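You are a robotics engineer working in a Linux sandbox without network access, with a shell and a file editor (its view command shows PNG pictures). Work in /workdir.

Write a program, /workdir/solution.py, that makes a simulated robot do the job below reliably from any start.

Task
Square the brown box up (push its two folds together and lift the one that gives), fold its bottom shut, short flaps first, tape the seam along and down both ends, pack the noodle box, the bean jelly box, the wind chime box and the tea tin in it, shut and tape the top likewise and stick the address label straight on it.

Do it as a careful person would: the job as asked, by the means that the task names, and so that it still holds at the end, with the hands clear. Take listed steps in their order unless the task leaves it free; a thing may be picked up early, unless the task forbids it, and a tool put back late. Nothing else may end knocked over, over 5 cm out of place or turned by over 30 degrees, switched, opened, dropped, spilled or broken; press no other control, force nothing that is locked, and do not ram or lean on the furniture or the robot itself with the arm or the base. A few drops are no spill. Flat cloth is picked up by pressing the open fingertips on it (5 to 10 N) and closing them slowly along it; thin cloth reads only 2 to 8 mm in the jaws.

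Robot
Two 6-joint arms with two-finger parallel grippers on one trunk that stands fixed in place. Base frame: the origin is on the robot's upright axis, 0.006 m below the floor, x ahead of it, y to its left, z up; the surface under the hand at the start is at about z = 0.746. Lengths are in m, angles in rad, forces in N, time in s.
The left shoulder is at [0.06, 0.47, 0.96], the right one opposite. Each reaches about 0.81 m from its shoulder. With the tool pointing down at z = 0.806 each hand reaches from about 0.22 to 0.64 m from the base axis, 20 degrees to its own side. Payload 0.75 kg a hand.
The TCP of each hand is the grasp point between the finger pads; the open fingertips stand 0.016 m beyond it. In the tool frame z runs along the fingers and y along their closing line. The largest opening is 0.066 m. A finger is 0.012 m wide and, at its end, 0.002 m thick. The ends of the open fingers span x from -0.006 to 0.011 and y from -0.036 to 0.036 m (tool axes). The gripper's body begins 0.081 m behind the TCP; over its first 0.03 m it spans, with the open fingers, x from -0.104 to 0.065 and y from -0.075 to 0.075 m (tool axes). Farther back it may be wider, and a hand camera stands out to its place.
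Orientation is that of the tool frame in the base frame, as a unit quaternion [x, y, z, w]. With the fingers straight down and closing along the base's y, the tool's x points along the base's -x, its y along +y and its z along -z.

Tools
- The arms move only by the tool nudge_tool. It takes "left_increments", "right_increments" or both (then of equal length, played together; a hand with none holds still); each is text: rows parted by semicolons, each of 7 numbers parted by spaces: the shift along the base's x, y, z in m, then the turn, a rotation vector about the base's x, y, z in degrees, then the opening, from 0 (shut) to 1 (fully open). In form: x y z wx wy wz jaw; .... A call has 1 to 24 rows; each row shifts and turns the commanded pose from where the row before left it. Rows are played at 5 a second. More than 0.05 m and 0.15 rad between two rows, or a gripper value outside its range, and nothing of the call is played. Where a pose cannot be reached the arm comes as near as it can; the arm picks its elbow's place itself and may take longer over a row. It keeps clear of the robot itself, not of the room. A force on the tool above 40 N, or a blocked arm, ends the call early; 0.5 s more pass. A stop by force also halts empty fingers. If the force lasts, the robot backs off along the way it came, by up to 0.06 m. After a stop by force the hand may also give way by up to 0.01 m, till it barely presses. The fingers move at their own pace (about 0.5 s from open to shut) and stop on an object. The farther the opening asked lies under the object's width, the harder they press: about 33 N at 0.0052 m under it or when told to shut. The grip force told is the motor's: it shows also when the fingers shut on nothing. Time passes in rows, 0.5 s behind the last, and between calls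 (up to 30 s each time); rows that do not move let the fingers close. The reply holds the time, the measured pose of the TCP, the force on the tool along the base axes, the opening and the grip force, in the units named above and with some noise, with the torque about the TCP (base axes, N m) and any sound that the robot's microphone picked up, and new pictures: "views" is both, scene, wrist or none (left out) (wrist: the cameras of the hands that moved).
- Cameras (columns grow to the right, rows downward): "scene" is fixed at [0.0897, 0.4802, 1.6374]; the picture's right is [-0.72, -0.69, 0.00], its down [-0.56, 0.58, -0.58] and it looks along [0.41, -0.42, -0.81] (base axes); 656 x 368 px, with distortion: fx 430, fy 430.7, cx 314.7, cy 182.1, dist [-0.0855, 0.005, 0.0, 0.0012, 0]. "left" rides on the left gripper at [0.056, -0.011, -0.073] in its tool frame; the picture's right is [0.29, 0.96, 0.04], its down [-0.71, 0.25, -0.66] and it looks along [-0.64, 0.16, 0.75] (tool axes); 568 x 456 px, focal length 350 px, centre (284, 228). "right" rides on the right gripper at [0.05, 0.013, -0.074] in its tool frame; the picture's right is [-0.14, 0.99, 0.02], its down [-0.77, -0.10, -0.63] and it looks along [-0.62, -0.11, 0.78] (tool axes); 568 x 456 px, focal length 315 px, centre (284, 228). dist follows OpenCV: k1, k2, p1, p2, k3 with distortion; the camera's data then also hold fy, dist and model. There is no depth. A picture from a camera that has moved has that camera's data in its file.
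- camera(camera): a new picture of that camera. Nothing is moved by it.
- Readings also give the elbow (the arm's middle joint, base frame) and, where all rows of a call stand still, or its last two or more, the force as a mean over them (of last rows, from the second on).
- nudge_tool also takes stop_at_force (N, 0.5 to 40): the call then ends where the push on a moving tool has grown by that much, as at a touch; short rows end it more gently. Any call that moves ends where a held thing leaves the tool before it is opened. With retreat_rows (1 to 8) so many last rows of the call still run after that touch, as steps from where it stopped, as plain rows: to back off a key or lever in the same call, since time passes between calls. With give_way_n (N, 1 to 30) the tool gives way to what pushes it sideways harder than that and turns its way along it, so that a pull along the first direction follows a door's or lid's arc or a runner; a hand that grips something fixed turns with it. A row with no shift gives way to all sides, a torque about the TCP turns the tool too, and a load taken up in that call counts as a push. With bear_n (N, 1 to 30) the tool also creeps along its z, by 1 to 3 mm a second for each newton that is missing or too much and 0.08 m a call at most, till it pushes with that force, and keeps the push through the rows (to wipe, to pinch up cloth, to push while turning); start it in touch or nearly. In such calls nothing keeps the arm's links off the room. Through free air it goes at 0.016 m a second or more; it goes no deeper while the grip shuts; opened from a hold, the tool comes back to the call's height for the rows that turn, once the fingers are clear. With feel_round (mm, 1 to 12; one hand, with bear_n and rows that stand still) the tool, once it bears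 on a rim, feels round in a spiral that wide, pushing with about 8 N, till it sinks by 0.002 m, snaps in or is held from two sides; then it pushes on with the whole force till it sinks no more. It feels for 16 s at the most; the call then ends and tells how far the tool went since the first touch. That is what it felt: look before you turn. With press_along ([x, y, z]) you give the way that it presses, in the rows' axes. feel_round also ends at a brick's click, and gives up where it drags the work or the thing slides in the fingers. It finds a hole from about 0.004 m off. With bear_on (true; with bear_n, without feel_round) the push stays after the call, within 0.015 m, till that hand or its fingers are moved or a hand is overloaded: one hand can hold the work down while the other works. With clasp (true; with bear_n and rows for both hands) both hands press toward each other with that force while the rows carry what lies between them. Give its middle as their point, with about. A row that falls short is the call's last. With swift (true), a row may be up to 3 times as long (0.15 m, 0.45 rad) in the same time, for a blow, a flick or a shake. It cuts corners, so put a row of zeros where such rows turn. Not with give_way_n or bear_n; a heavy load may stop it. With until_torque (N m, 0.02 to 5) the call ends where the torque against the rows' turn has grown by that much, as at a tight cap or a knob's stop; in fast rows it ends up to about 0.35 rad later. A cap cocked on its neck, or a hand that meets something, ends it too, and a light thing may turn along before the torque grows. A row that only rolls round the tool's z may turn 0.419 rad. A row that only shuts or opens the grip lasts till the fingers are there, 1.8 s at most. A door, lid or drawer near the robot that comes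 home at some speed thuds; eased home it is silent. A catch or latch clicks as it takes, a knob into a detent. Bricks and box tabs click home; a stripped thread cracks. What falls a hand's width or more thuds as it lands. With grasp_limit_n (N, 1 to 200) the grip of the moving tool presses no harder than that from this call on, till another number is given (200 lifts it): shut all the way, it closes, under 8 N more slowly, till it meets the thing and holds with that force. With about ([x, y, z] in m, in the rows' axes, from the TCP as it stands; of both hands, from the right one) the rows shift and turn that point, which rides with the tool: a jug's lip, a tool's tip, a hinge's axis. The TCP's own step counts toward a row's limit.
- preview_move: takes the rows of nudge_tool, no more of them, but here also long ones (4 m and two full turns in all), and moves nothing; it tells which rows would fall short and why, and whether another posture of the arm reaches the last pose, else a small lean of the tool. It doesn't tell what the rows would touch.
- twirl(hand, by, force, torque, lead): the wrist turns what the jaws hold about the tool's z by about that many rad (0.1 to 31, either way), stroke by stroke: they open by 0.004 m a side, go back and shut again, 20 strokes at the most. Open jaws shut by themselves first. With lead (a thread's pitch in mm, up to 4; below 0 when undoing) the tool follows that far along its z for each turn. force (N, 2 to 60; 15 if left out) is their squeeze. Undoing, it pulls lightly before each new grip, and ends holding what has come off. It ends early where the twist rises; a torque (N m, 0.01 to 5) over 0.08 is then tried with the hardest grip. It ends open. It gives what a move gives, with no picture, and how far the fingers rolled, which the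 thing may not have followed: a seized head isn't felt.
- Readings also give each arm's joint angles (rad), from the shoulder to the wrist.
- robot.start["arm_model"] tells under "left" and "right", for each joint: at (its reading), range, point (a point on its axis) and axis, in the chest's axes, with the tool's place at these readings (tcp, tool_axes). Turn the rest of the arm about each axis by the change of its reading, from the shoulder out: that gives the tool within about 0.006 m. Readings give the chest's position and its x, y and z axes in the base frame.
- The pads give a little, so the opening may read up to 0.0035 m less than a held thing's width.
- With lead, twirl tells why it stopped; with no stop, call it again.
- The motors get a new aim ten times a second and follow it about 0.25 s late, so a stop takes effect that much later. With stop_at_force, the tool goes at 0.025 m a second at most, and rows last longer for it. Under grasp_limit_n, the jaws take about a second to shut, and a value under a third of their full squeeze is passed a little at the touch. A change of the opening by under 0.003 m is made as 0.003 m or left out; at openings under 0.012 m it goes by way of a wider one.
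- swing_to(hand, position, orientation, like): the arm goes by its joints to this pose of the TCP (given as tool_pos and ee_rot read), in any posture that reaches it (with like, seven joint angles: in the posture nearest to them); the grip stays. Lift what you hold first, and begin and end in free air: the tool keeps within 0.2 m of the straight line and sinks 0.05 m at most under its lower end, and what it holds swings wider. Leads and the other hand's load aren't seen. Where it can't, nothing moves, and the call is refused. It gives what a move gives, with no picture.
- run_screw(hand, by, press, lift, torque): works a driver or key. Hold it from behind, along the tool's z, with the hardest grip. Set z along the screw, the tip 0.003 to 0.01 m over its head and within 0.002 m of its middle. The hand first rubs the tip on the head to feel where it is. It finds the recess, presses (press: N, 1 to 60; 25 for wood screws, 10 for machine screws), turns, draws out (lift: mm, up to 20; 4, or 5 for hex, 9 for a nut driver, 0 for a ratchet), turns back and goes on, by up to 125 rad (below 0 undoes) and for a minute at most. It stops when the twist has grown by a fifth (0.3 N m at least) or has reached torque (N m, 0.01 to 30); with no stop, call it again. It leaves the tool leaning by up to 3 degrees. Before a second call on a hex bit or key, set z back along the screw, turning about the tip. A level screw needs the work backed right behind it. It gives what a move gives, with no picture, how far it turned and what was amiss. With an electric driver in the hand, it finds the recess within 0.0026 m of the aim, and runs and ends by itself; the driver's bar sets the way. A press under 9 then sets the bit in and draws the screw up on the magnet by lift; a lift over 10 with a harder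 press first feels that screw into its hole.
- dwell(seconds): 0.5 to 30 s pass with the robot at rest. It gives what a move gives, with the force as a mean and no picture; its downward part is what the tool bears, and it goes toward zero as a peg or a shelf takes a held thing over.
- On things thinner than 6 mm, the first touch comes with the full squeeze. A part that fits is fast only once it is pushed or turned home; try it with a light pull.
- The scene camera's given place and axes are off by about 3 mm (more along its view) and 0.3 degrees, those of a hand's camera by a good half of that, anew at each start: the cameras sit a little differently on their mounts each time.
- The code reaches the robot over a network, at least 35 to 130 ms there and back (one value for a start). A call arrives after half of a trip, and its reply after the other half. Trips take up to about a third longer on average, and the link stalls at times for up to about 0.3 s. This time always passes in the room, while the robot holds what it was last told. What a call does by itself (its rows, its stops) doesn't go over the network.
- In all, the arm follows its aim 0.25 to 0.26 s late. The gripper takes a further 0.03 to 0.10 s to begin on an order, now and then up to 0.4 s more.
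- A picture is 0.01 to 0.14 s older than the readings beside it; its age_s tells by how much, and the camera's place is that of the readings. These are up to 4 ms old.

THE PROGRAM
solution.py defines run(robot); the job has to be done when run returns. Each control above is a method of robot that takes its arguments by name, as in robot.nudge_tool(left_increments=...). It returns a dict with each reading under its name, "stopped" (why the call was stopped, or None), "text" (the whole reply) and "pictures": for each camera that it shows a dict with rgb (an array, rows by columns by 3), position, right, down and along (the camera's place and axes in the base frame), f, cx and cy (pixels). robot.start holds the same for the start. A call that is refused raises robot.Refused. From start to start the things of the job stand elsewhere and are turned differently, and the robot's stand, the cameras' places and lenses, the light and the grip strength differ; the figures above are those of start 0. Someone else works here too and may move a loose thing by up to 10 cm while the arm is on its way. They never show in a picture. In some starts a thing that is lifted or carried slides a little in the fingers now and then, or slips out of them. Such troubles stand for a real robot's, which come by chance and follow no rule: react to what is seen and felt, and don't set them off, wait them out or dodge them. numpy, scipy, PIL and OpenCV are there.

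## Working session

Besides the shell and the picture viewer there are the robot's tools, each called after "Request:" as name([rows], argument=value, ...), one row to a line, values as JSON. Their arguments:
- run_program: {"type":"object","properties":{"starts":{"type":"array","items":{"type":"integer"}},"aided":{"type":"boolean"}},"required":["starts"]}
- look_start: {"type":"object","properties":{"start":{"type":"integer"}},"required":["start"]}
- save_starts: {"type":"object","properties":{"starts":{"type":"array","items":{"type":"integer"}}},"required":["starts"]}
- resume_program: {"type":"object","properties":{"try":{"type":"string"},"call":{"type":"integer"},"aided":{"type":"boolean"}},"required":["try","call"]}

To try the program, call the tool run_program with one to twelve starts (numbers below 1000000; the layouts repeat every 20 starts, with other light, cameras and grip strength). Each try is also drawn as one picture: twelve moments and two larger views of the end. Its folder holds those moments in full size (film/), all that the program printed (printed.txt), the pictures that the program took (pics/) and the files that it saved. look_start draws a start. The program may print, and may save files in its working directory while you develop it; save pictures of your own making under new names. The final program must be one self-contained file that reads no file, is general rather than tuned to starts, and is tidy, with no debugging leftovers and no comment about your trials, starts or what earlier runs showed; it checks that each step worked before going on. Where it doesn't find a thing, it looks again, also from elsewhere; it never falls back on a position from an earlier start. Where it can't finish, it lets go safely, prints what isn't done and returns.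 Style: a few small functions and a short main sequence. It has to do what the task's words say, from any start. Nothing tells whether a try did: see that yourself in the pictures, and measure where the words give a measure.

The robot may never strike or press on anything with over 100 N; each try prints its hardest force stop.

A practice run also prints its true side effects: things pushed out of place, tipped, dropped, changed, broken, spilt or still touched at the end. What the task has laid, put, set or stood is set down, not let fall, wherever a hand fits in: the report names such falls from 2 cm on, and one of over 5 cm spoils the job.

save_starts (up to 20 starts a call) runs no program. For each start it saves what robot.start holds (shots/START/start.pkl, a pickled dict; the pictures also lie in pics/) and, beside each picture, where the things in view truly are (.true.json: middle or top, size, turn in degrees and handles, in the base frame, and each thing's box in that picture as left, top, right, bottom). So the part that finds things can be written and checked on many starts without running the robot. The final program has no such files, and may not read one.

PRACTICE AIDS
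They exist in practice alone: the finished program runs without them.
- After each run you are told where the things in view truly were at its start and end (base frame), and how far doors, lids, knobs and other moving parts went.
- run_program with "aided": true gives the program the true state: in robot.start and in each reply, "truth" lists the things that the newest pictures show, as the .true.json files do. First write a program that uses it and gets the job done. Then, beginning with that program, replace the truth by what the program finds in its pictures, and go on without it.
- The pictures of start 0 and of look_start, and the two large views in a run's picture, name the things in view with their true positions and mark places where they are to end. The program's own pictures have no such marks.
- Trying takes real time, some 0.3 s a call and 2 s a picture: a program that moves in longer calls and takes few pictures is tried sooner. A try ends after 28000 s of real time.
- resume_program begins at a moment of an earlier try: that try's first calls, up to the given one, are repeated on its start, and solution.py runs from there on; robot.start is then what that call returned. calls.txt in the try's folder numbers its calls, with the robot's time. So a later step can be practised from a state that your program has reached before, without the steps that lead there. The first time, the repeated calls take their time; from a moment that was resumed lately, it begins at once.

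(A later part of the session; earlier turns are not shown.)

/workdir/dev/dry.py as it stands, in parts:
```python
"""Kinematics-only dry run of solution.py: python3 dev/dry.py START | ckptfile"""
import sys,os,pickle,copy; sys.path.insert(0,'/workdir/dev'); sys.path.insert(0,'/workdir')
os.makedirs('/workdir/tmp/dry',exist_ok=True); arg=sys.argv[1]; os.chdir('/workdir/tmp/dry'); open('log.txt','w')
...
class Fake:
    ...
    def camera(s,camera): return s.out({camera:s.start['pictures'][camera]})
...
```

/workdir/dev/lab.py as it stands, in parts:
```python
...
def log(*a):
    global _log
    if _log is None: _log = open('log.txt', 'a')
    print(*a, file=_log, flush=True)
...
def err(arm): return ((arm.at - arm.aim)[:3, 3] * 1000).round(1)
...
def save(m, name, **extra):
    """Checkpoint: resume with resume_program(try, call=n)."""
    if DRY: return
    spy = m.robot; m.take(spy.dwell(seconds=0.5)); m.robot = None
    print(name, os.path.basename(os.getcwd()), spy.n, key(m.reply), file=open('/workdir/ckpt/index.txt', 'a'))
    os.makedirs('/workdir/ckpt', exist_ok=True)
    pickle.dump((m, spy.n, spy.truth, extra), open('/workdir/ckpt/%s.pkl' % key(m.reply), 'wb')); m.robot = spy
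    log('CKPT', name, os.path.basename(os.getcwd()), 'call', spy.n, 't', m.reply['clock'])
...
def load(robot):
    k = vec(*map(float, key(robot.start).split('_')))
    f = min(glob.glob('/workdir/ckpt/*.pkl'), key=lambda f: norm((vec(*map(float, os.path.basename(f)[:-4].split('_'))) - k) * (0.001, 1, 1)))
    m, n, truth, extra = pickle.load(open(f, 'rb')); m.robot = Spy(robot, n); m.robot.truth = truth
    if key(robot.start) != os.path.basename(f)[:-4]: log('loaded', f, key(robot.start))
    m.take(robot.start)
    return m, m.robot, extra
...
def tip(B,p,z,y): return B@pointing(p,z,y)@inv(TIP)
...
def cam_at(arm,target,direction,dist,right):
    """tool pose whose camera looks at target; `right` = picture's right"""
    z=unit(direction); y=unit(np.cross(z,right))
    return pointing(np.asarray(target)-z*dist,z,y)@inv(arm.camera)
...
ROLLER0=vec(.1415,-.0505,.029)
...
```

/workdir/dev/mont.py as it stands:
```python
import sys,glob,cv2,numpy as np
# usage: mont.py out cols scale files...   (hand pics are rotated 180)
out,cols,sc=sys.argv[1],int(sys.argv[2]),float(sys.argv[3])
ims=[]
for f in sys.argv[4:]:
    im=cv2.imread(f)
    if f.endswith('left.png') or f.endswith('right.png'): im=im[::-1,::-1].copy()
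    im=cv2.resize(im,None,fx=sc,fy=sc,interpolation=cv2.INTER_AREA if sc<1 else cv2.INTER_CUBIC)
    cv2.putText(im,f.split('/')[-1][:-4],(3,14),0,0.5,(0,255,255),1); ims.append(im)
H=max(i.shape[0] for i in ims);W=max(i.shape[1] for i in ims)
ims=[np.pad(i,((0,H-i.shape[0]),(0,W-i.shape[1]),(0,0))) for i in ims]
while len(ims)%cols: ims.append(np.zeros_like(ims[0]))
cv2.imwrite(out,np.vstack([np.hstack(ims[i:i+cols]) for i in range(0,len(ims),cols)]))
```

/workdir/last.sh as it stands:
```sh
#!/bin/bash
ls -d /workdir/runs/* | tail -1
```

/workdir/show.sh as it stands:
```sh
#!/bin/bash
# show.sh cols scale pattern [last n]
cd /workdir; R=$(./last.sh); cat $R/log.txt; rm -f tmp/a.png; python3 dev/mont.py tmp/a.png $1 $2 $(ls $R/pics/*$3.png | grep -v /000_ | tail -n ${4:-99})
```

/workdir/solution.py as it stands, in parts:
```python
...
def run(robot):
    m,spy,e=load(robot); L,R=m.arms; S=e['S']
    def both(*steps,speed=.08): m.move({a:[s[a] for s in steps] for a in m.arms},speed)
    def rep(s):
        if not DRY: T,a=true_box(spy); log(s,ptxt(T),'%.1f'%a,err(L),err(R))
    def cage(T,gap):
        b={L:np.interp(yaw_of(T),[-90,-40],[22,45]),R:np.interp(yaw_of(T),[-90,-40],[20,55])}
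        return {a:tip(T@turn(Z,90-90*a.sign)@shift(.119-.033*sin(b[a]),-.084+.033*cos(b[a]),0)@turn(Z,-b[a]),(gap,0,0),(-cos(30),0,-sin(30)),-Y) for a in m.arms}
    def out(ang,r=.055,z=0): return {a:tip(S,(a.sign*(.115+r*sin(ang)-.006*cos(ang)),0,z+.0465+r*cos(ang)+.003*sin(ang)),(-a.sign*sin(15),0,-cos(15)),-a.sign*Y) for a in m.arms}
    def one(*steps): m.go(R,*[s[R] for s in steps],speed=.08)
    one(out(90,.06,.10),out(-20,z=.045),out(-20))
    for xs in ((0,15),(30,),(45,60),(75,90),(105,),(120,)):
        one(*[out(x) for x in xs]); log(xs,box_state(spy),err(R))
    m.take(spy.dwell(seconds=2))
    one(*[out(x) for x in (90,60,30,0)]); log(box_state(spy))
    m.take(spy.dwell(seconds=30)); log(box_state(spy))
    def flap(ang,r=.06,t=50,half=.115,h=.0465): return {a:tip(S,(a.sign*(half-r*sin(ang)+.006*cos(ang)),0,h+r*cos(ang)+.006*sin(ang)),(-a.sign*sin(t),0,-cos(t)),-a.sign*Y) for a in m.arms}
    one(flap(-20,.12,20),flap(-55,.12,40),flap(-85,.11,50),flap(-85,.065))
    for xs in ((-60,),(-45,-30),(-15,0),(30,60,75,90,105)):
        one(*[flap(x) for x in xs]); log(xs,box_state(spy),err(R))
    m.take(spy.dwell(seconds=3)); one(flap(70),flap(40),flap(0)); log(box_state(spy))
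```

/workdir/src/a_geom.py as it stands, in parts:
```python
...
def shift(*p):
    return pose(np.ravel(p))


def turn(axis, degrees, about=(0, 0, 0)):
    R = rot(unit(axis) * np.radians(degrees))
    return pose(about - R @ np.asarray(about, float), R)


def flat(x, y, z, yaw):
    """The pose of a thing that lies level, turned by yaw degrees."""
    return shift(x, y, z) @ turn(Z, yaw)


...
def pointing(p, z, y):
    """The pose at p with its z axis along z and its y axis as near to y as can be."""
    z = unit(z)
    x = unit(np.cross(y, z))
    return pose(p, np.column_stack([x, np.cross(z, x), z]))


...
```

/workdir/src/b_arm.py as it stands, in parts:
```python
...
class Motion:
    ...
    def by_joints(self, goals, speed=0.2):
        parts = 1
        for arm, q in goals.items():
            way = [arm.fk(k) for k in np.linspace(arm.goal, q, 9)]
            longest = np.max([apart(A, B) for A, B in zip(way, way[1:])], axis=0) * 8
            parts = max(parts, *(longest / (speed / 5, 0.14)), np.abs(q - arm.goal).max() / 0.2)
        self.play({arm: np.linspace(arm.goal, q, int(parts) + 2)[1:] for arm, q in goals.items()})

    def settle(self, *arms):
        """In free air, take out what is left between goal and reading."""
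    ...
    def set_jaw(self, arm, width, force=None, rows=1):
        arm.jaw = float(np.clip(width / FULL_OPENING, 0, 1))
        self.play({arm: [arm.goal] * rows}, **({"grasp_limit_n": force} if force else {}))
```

```bash
cd /workdir && ./show.sh 4 .6 "" 16 | cut -c1-200
```

```text
loaded /workdir/ckpt/101.4_1.3962_1.0755.pkl 101.4_1.3965_1.0751
(0, 15) [74] bbf=0 fbf=0 lbf=-0 rbf=-1 ltf=-0 rtf=0 bw=90 lw=90 rw=90 | [0.303, -0.065, 0.863] -92.0 90 in [0.385, -0.068, 0.908] -92.0 [ 0.4  2.  -0.1]
(30,) [76] bbf=0 fbf=0 lbf=-0 rbf=-1 ltf=-0 rtf=0 bw=90 lw=90 rw=90 | [0.302, -0.075, 0.869] -91.0 90 in [0.383, -0.079, 0.914] -91.0 [0.2 2.2 0.4]
(45, 60) [78] bbf=0 fbf=0 lbf=-0 rbf=-2 ltf=-0 rtf=0 bw=90 lw=90 rw=90 | [0.301, -0.092, 0.88] -91.0 90 in [0.383, -0.102, 0.924] -91.0 [ 1.   0.4 -0. ]
(75, 90) [80] bbf=0 fbf=0 rbf=-2 ftf=0 ltf=-0 rtf=0 bw=90 lw=90 rw=90 | [0.301, -0.108, 0.889] -91.0 90 in [0.382, -0.122, 0.932] -91.0 [ 0.8 -0.7  0.2]
(105,) [82] bbf=0 fbf=0 rbf=-2 ftf=0 ltf=-0 rtf=0 bw=90 lw=90 rw=90 | [0.301, -0.111, 0.89] -91.0 90 in [0.382, -0.125, 0.933] -91.0 [0.6 0.2 0. ]
(120,) [84] bbf=0 fbf=0 rbf=-2 btf=0 ltf=-0 rtf=0 bw=90 lw=90 rw=90 | [0.301, -0.111, 0.89] -91.0 90 in [0.383, -0.126, 0.933] -91.0 [ 2.  -1.7  3.6]
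[87] bbf=0 fbf=0 lbf=-0 rbf=-1 ftf=-0 ltf=0 bw=91 lw=89 rw=89 | [0.298, -0.154, 0.863] -90.0 90 in [0.38, -0.155, 0.908] -90.0
[89] bbf=0 fbf=0 lbf=-0 rbf=-1 ftf=-0 ltf=0 bw=91 lw=89 rw=89 | [0.298, -0.154, 0.863] -90.0 90 in [0.38, -0.155, 0.908] -90.0
(-60,) [92] bbf=0 fbf=0 lbf=-0 rbf=65 btf=1 ftf=-0 bw=92 lw=88 rw=88 | [0.296, -0.199, 0.888] -89.0 90 in [0.377, -0.21, 0.932] -89.0 [1.6 1.  0.2]
(-45, -30) [94] bbf=0 fbf=0 lbf=-0 rbf=41 ltf=0 rtf=0 bw=92 lw=88 rw=88 | [0.298, -0.173, 0.863] -91.0 90 in [0.38, -0.174, 0.908] -91.0 [ 1.6 -1.2 -2.9]
(-15, 0) [96] bbf=0 fbf=0 lbf=-0 rbf=41 btf=1 ltf=0 bw=92 lw=88 rw=88 | [0.298, -0.173, 0.863] -91.0 90 in [0.38, -0.174, 0.908] -91.0 [ 0.4 -1.2 -2.8]
(30, 60, 75, 90, 105) [98] bbf=0 fbf=0 lbf=-0 rbf=42 btf=1 ftf=-0 ltf=0 bw=92 lw=88 | [0.298, -0.173, 0.863] -91.0 90 in [0.38, -0.174, 0.908] -91.0 [ 2.2 -1.2  1.2]
[101] bbf=0 fbf=0 lbf=-0 rbf=42 ltf=0 bw=92 lw=88 rw=88 | [0.298, -0.173, 0.863] -91.0 90 in [0.38, -0.174, 0.908] -91.0
```

```bash
cd /workdir && sed -i 's/def one(\*steps): .*/one=both/; s/box_state(spy),err(R))/box_state(spy)[:36],err(L),err(R),R.force)/' solution.py && python3 dev/dry.py stand
```

```text
dry ok t=61
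```

Request:
resume_program(try="027_start7", call=70, aided=true)

```text
start 7: the program ran to its end; ended at 160 s after 27 calls; force stops 1, the hardest at 40 N; side effects: gift box right is still touched; gift box left is still touched; gift box left bottom is still touched; gift box right bottom is still touched; picture: runs/047_start7/film.png
truly, at the start (base frame, m): brown box middle [0.408, 0.0, 0.734], turned -92.0 degrees; noodle box middle [0.359, 0.19, 0.747], turned -71.0 degrees; brown box inside top [0.363, 0.002, 0.815], turned -92.0 degrees; bean jelly box middle [0.491, 0.348, 0.746], turned 104.0 degrees; wind chime box middle [0.297, 0.438, 0.758], turned -158.0 degrees; tea tin middle [0.269, -0.338, 0.766], turned -99.0 degrees; address label middle [0.567, 0.223, 0.807], turned -92.0 degrees; brown box back wall middle [0.401, -0.16, 0.743], turned to 178.0 degrees (shut 90.0, open 0.0); brown box back top flap middle [0.493, -0.164, 0.743], turned to 0.0 degrees (shut 90.0, open 0.0); brown box back bottom flap middle [0.31, -0.156, 0.743], turned to 0.0 degrees (shut 90.0, open 0.0); brown box left wall middle [0.409, 0.035, 0.74], turned to 2.0 degrees (shut 90.0, open 0.0); brown box front top flap middle [0.499, -0.004, 0.734], turned to 0.0 degrees (shut 90.0, open 0.0); brown box front bottom flap middle [0.317, 0.003, 0.734], turned to 0.0 degrees (shut 90.0, open 0.0); brown box left top flap middle [0.497, 0.031, 0.74], turned to 0.0 degrees (shut 90.0, open 0.0); brown box left bottom flap middle [0.322, 0.038, 0.74], turned to 0.0 degrees (shut 90.0, open 0.0); red tape gun middle [0.432, -0.417, 0.761], turned -4.0 degrees
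truly, at the end (base frame, m): brown box middle [0.321, -0.042, 0.9], turned -91.0 degrees; noodle box middle [0.36, 0.189, 0.747], turned -71.0 degrees; brown box inside top [0.402, -0.042, 0.946], turned -91.0 degrees; bean jelly box middle [0.491, 0.348, 0.746], turned 104.0 degrees; wind chime box middle [0.297, 0.438, 0.758], turned -158.0 degrees; tea tin middle [0.269, -0.338, 0.766], turned -99.0 degrees; address label middle [0.567, 0.223, 0.807], turned -92.0 degrees; brown box left bottom flap middle [0.405, 0.091, 0.981], turned to -23.9 degrees (shut 90.0, open 0.0); brown box right bottom flap middle [0.399, -0.18, 0.988], turned to -29.7 degrees (shut 90.0, open 0.0); brown box right wall middle [0.401, -0.162, 0.906], turned to 88.4 degrees (shut 90.0, open 0.0); brown box left wall middle [0.405, 0.071, 0.897], turned to 88.4 degrees (shut 90.0, open 0.0); brown box right top flap middle [0.401, -0.166, 0.818], turned to 0.0 degrees (shut 90.0, open 0.0); brown box left top flap middle [0.406, 0.068, 0.81], turned to -0.0 degrees (shut 90.0, open 0.0); brown box front bottom flap middle [0.32, -0.039, 0.992], turned to 0.0 degrees (shut 90.0, open 0.0); brown box back bottom flap middle [0.483, -0.046, 0.994], turned to 0.1 degrees (shut 90.0, open 0.0); brown box back wall middle [0.485, -0.049, 0.903], turned to 91.6 degrees (shut 90.0, open 0.0)
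truly, parts that move: brown box back wall turns from 90 (shut) to 0 (open) degrees: 178 at the start, 89 to 178 on the way, 91.6 at the end; brown box back top flap turns from 90 (shut) to 0 (open) degrees: 0 at the start, 0 to 0.1 on the way, 0.1 at the end; brown box back bottom flap turns from 90 (shut) to 0 (open) degrees: 0 at the start, 0 to 0.1 on the way, 0.1 at the end; brown box left wall turns from 90 (shut) to 0 (open) degrees: 2 at the start, 2 to 91 on the way, 88.4 at the end; brown box front top flap turns from 90 (shut) to 0 (open) degrees: 0 at the start, 0 to 0 on the way, 0 at the end; brown box front bottom flap turns from 90 (shut) to 0 (open) degrees: 0 at the start, 0 to 0 on the way, 0 at the end; brown box left top flap turns from 90 (shut) to 0 (open) degrees: 0 at the start, 0 to 0 on the way, -0 at the end; brown box left bottom flap turns from 90 (shut) to 0 (open) degrees: 0 at the start, -120.2 to 0 on the way, -23.9 at the end
```

```bash
cd /workdir && ./show.sh 4 .6 "" 16 | cut -c1-200
```

```text
loaded /workdir/ckpt/101.4_1.3962_1.0755.pkl 101.4_1.3965_1.0751
(0, 15) [74] bbf=0 fbf=0 lbf=-16 rbf=-17 ltf [-3.  -5.1 -3.4] [-0.7  4.4 -1.6] [12.9 12.7  1.2]
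(30,) [76] bbf=0 fbf=0 lbf=-25 rbf=-25 ltf [-3.7 -6.4  0.9] [-0.8  5.8  1.7] [11.7 14.1  2.3]
(45, 60) [78] bbf=0 fbf=0 lbf=-57 rbf=-55 ltf [-1.9 -4.4  3.6] [0.7 4.1 5.3] [11.   9.9  4. ]
(75, 90) [80] bbf=0 fbf=0 lbf=-89 rbf=-87 ltf [-0.8 -4.6  4.5] [0.7 3.5 3.5] [1.5 4.1 7.9]
(105,) [82] bbf=0 fbf=0 lbf=-104 rbf=-102 l [-0.7 -3.5  2.8] [1.  2.8 3.2] [2.2 1.7 8.8]
(120,) [84] bbf=0 fbf=0 lbf=-120 rbf=-118 l [ 1.1 -1.5  4.9] [1.7 1.4 3.5] [2.7 1.7 9.7]
[87] bbf=0 fbf=0 lbf=-68 rbf=-66 ltf=-0 rtf=0 bw=90 lw=90 rw=90 | [0.302, -0.04, 0.863] -91.0 90 in [0.384, -0.042, 0.908] -91.0
[89] bbf=0 fbf=0 lbf=-68 rbf=-66 ltf=-0 rtf=0 bw=90 lw=90 rw=90 | [0.302, -0.04, 0.863] -91.0 90 in [0.384, -0.042, 0.908] -91.0
(-60,) [92] bbf=0 fbf=0 lbf=-52 rbf=-52 ltf [-0.6  1.4 -5.7] [ 0.6 -1.5 -2.5] [-0.7 -0.1 -9.3]
(-45, -30) [94] bbf=0 fbf=0 lbf=-32 rbf=-32 ltf [ 0.5  2.  -6.6] [-0.1 -0.6 -4.6] [ 0.1 -1.6 -7.7]
(-15, 0) [96] bbf=0 fbf=0 lbf=-29 rbf=-30 ltf [ 0.7  2.8 -5.5] [ 1.1 -1.7 -3.6] [-11.4  -7.3  -1.4]
  # 97 nudge_tool ['stopped in row 4 (left hand): the force on the tool passed its limit at 40 N (the readings are from after the stop); the commanded pose is now the measured one']
                                ~~~~~~^^^^^^^^^^^^^^^^^^^^^^^^^^^^^^^^^^^^^^^^^^^^^^^^^
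  File "/workdir/src/b_arm.py", line 160, in move
    self.play(self.plan(ways, speed))
    ~~~~~~~~~^^^^^^^^^^^^^^^^^^^^^^^^
  File "/workdir/src/b_arm.py", line 143, in play
    raise Trouble(f"a move was cut short: {self.reply['stopped']}")
lab.Trouble: a move was cut short: stopped in row 4 (left hand): the force on the tool passed its limit at 40 N (the readings are from after the stop); the commanded pose is now the measured one
```

```bash
cd /workdir && cp solution.py dev/exp_spread.py; cat > solution.py <<'E'
import sys; sys.path.insert(0,'/workdir/dev')
from lab import *
@guard
def run(robot):
    m,spy,e=load(robot); L,R=m.arms; S=e['S']; GRIP=e['GRIP']
    def gun(y,z,lean): return S@pointing((0,y,.0545+z),X,Y)@turn(Z,lean)@shift(-ROLLER0)@GRIP
    m.go(R,gun(-.2,.08,20),shift(.2,-.2,0)@gun(-.2,.08,10))
    G=flat(0.432,-0.417,0.732,-4)
    m.by_joints({R:R.ik(shift(0,0,.2)@G@turn(X,60)@GRIP,R.goal)}); m.by_joints({R:R.ik(shift(0,0,.04)@G@GRIP,R.goal)},.1); m.go(R,G@GRIP,speed=.04); m.set_jaw(R,.066); R.trim*=0; m.go(R,shift(0,0,.25)@G@GRIP)
    Lb=flat(.567,.223,.807,-92)
    m.by_joints({R:R.ik(cam_at(R,(.52,.22,.81),(0,1,-.35),.36,X),R.goal)})
    def hold(y,z,p=25): return tip(Lb,(0,y,z),(0,cos(p),-sin(p)),Z)
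    def rep(s,cams=('left','right')):
        for c in cams: spy.camera(camera=c)
        log(s,spy.n,{k:v for k,v in spy.truth.get('address label',{}).items() if k not in('name','box')},L.width,err(L),m.reply['left_torque'])
    L.jaw=.5; m.by_joints({L:L.ik(hold(-.08,.12),L.goal)}); m.go(L,hold(-.08,.005)); m.settle(L); rep('before')
    save(m,'label0',**e)
    m.go(L,hold(-.043,-.002),speed=.04); m.set_jaw(L,0,200,3); rep('pinch')
    m.go(L,hold(-.048,.015),speed=.03); rep('lift')
    m.go(L,hold(-.07,.04),speed=.03); rep('pull')
    m.go(L,hold(-.10,.10),speed=.03); rep('pull')
    m.go(L,hold(-.12,.18),speed=.06); rep('pull')
    save(m,'label1',**e)
E
python3 dev/dry.py tape2
```

```text
dry ok t=41
```

Request:
resume_program(try="040_start7", call=179, aided=true)

```text
start 7: the program ran to its end; ended at 314 s after 31 calls; force stops 0; side effects: gift label is still touched; picture: runs/048_start7/film.png
truly, at the start (base frame, m): brown box middle [0.408, 0.0, 0.734], turned -92.0 degrees; noodle box middle [0.359, 0.19, 0.747], turned -71.0 degrees; brown box inside top [0.363, 0.002, 0.815], turned -92.0 degrees; bean jelly box middle [0.491, 0.348, 0.746], turned 104.0 degrees; wind chime box middle [0.297, 0.438, 0.758], turned -158.0 degrees; tea tin middle [0.269, -0.338, 0.766], turned -99.0 degrees; address label middle [0.567, 0.223, 0.807], turned -92.0 degrees; brown box back wall middle [0.401, -0.16, 0.743], turned to 178.0 degrees (shut 90.0, open 0.0); brown box back top flap middle [0.493, -0.164, 0.743], turned to 0.0 degrees (shut 90.0, open 0.0); brown box back bottom flap middle [0.31, -0.156, 0.743], turned to 0.0 degrees (shut 90.0, open 0.0); brown box left wall middle [0.409, 0.035, 0.74], turned to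 2.0 degrees (shut 90.0, open 0.0); brown box front top flap middle [0.499, -0.004, 0.734], turned to 0.0 degrees (shut 90.0, open 0.0); brown box front bottom flap middle [0.317, 0.003, 0.734], turned to 0.0 degrees (shut 90.0, open 0.0); brown box left top flap middle [0.497, 0.031, 0.74], turned to 0.0 degrees (shut 90.0, open 0.0); brown box left bottom flap middle [0.322, 0.038, 0.74], turned to 0.0 degrees (shut 90.0, open 0.0); red tape gun middle [0.432, -0.417, 0.761], turned -4.0 degrees
truly, at the end (base frame, m): brown box middle [0.337, 0.075, 0.863], turned -178.0 degrees; noodle box middle [0.36, 0.189, 0.747], turned -71.0 degrees; brown box inside top [0.339, -0.007, 0.908], turned -178.0 degrees; bean jelly box middle [0.491, 0.348, 0.746], turned 104.0 degrees; tea tin middle [0.269, -0.338, 0.766], turned -99.0 degrees; address label middle [0.479, 0.224, 0.959], turned -92.0 degrees; brown box left wall middle [0.453, -0.003, 0.863], turned to 87.6 degrees (shut 90.0, open 0.0); brown box left bottom flap middle [0.412, -0.003, 0.909], turned to 91.8 degrees (shut 90.0, open 0.0); brown box left top flap middle [0.453, -0.003, 0.776], turned to -0.0 degrees (shut 90.0, open 0.0); brown box back bottom flap middle [0.334, -0.048, 0.914], turned to 89.9 degrees (shut 90.0, open 0.0); brown box front bottom flap middle [0.338, 0.034, 0.914], turned to 89.6 degrees (shut 90.0, open 0.0); brown box back wall middle [0.335, -0.089, 0.863], turned to 92.4 degrees (shut 90.0, open 0.0); brown box right bottom flap middle [0.26, -0.011, 0.909], turned to 91.4 degrees (shut 90.0, open 0.0); label feeder middle [0.593, 0.222, 0.769], turned -92.0 degrees; box leaflet middle [0.787, -0.126, 0.865], turned -92.0 degrees; brown box right wall middle [0.219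, -0.01, 0.863], turned to 87.6 degrees (shut 90.0, open 0.0)
truly, parts that move: brown box back wall turns from 90 (shut) to 0 (open) degrees: 178 at the start, 92.4 to 178 on the way, 92.4 at the end; brown box back top flap turns from 90 (shut) to 0 (open) degrees: 0 at the start, 0 to 0 on the way, 0 at the end; brown box back bottom flap turns from 90 (shut) to 0 (open) degrees: 0 at the start, 0 to 89.9 on the way, 89.9 at the end; brown box left wall turns from 90 (shut) to 0 (open) degrees: 2 at the start, 2 to 87.6 on the way, 87.6 at the end; brown box front top flap turns from 90 (shut) to 0 (open) degrees: 0 at the start, 0 to 1.5 on the way, 1.5 at the end; brown box front bottom flap turns from 90 (shut) to 0 (open) degrees: 0 at the start, 0 to 89.6 on the way, 89.6 at the end; brown box left top flap turns from 90 (shut) to 0 (open) degrees: 0 at the start, 0 to 0 on the way, -0 at the end; brown box left bottom flap turns from 90 (shut) to 0 (open) degrees: 0 at the start, 0 to 91.8 on the way, 91.8 at the end
```

```bash
cd /workdir && ./show.sh 4 .7 "" 12 | cut -c1-260
```

```text
loaded /workdir/ckpt/267.9_1.4888_1.1938.pkl 267.9_1.4892_1.1934
  # 180 nudge_tool ['heard: snap']
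before 192 {'centre': [0.567, 0.223, 0.807], 'size': [0.076, 0.114, 0.0], 'yaw': -92.0, 'tilt': 0, 'foot_top_z': [0.806, 0.808]} 0.0329 [ 0.8  0.8 -0.2] [0.05, -0.42, 0.04]
CKPT label0 048_start7 call 193 t 300.2
pinch 197 {'centre': [0.569, 0.223, 0.814], 'size': [0.076, 0.114, 0.0], 'yaw': -92.0, 'tilt': 0, 'foot_top_z': [0.807, 0.821]} 0.0 [ 5.3 -0.8  9.5] [0.01, -0.08, -0.14]
lift 200 {'centre': [0.562, 0.224, 0.818], 'size': [0.076, 0.114, 0.0], 'yaw': -92.0, 'tilt': 9, 'foot_top_z': [0.807, 0.829]} 0.0 [ 3.4  0.2 -0.2] [0.08, -0.41, 0.07]
pull 203 {'centre': [0.537, 0.225, 0.83], 'size': [0.076, 0.114, 0.0], 'yaw': -92.0, 'tilt': 25, 'foot_top_z': [0.807, 0.853]} 0.0 [ 2.3 -0.5 -1.5] [-0.09, 0.38, -0.28]
pull 206 {'centre': [0.5, 0.226, 0.882], 'size': [0.076, 0.114, 0.0], 'yaw': -92.0, 'tilt': 39, 'foot_top_z': [0.849, 0.914]} 0.0 [ 2.8  0.8 -0.5] [0.1, -0.32, 0.16]
pull 209 {'centre': [0.479, 0.224, 0.959], 'size': [0.076, 0.114, 0.0], 'yaw': -92.0, 'tilt': 39, 'foot_top_z': [0.926, 0.992]} 0.0 [ 1.  -0.8 -2.5] [-0.09, 0.16, -0.41]
CKPT label1 048_start7 call 210 t 314.4
```

View /workdir/tmp/a.png

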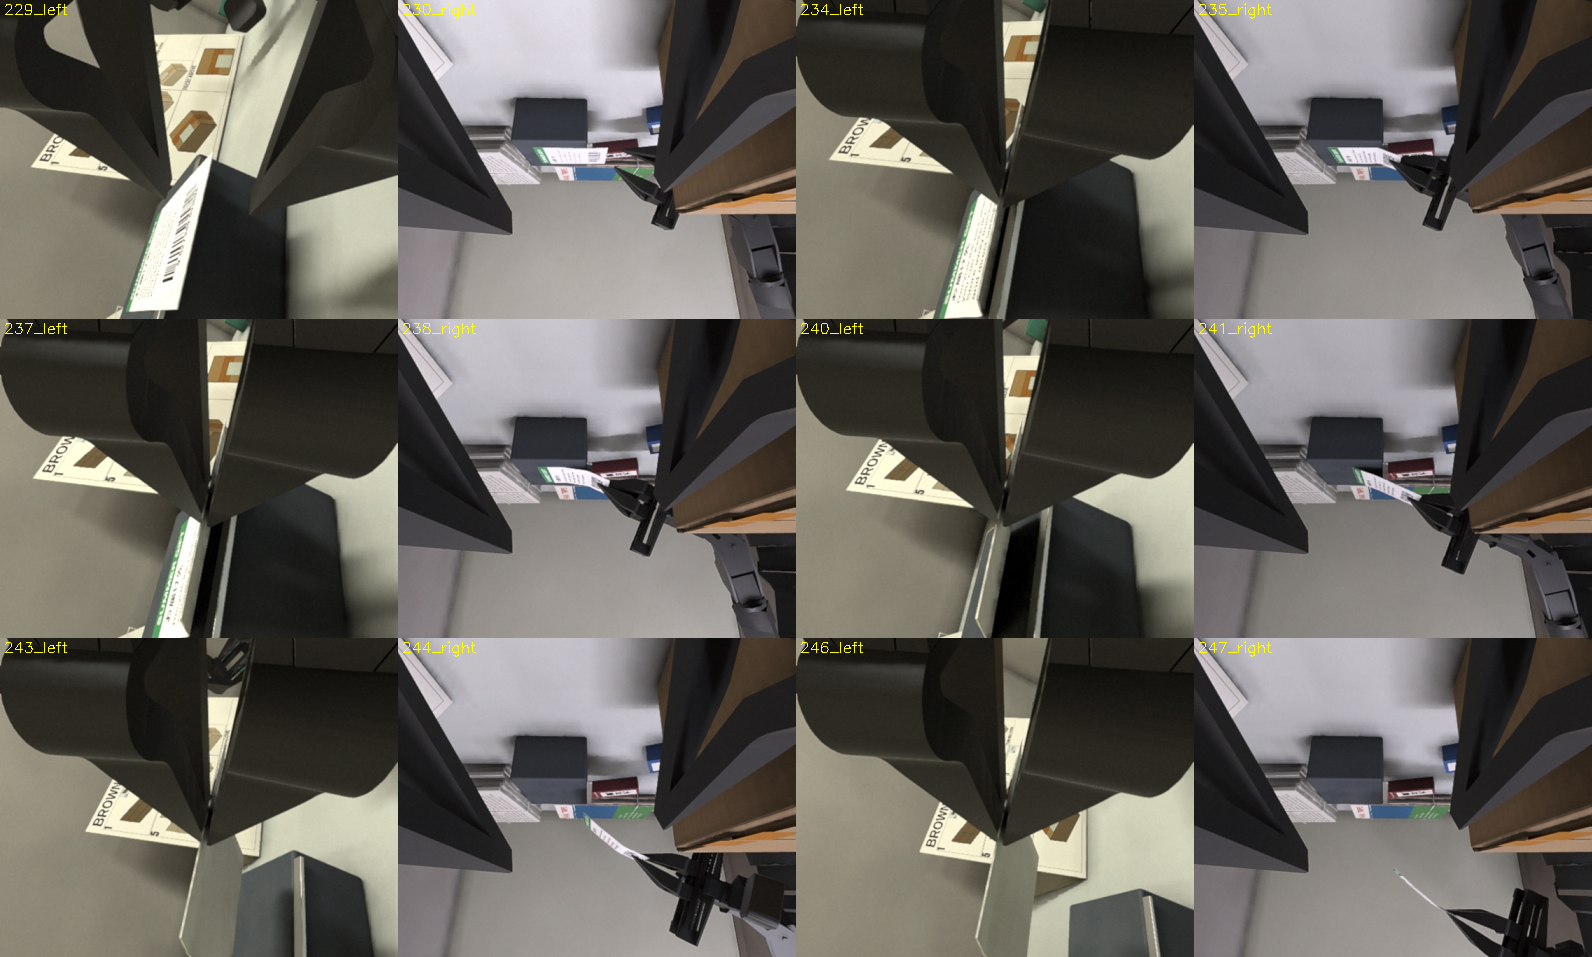

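```bash
cd /workdir && ls && wc -l src/* dev/*.py
```

```text
ckpt
dev
last.sh
pics
runs
shots
show.sh
solution.py
src
start0
tmp
   97 src/a_geom.py
  189 src/b_arm.py
   59 src/c_view.py
   55 dev/base.py
   31 dev/dry.py
   29 dev/exp_cage.py
   30 dev/exp_fold.py
   20 dev/exp_letdown.py
   24 dev/exp_spread.py
   24 dev/exp_square.py
   23 dev/exp_stand.py
   21 dev/exp_straddle.py
   29 dev/exp_tape.py
  106 dev/lab.py
   25 dev/layouts.py
   13 dev/mont.py
   23 dev/mot0.py
   24 dev/vis0.py
  822 total
```

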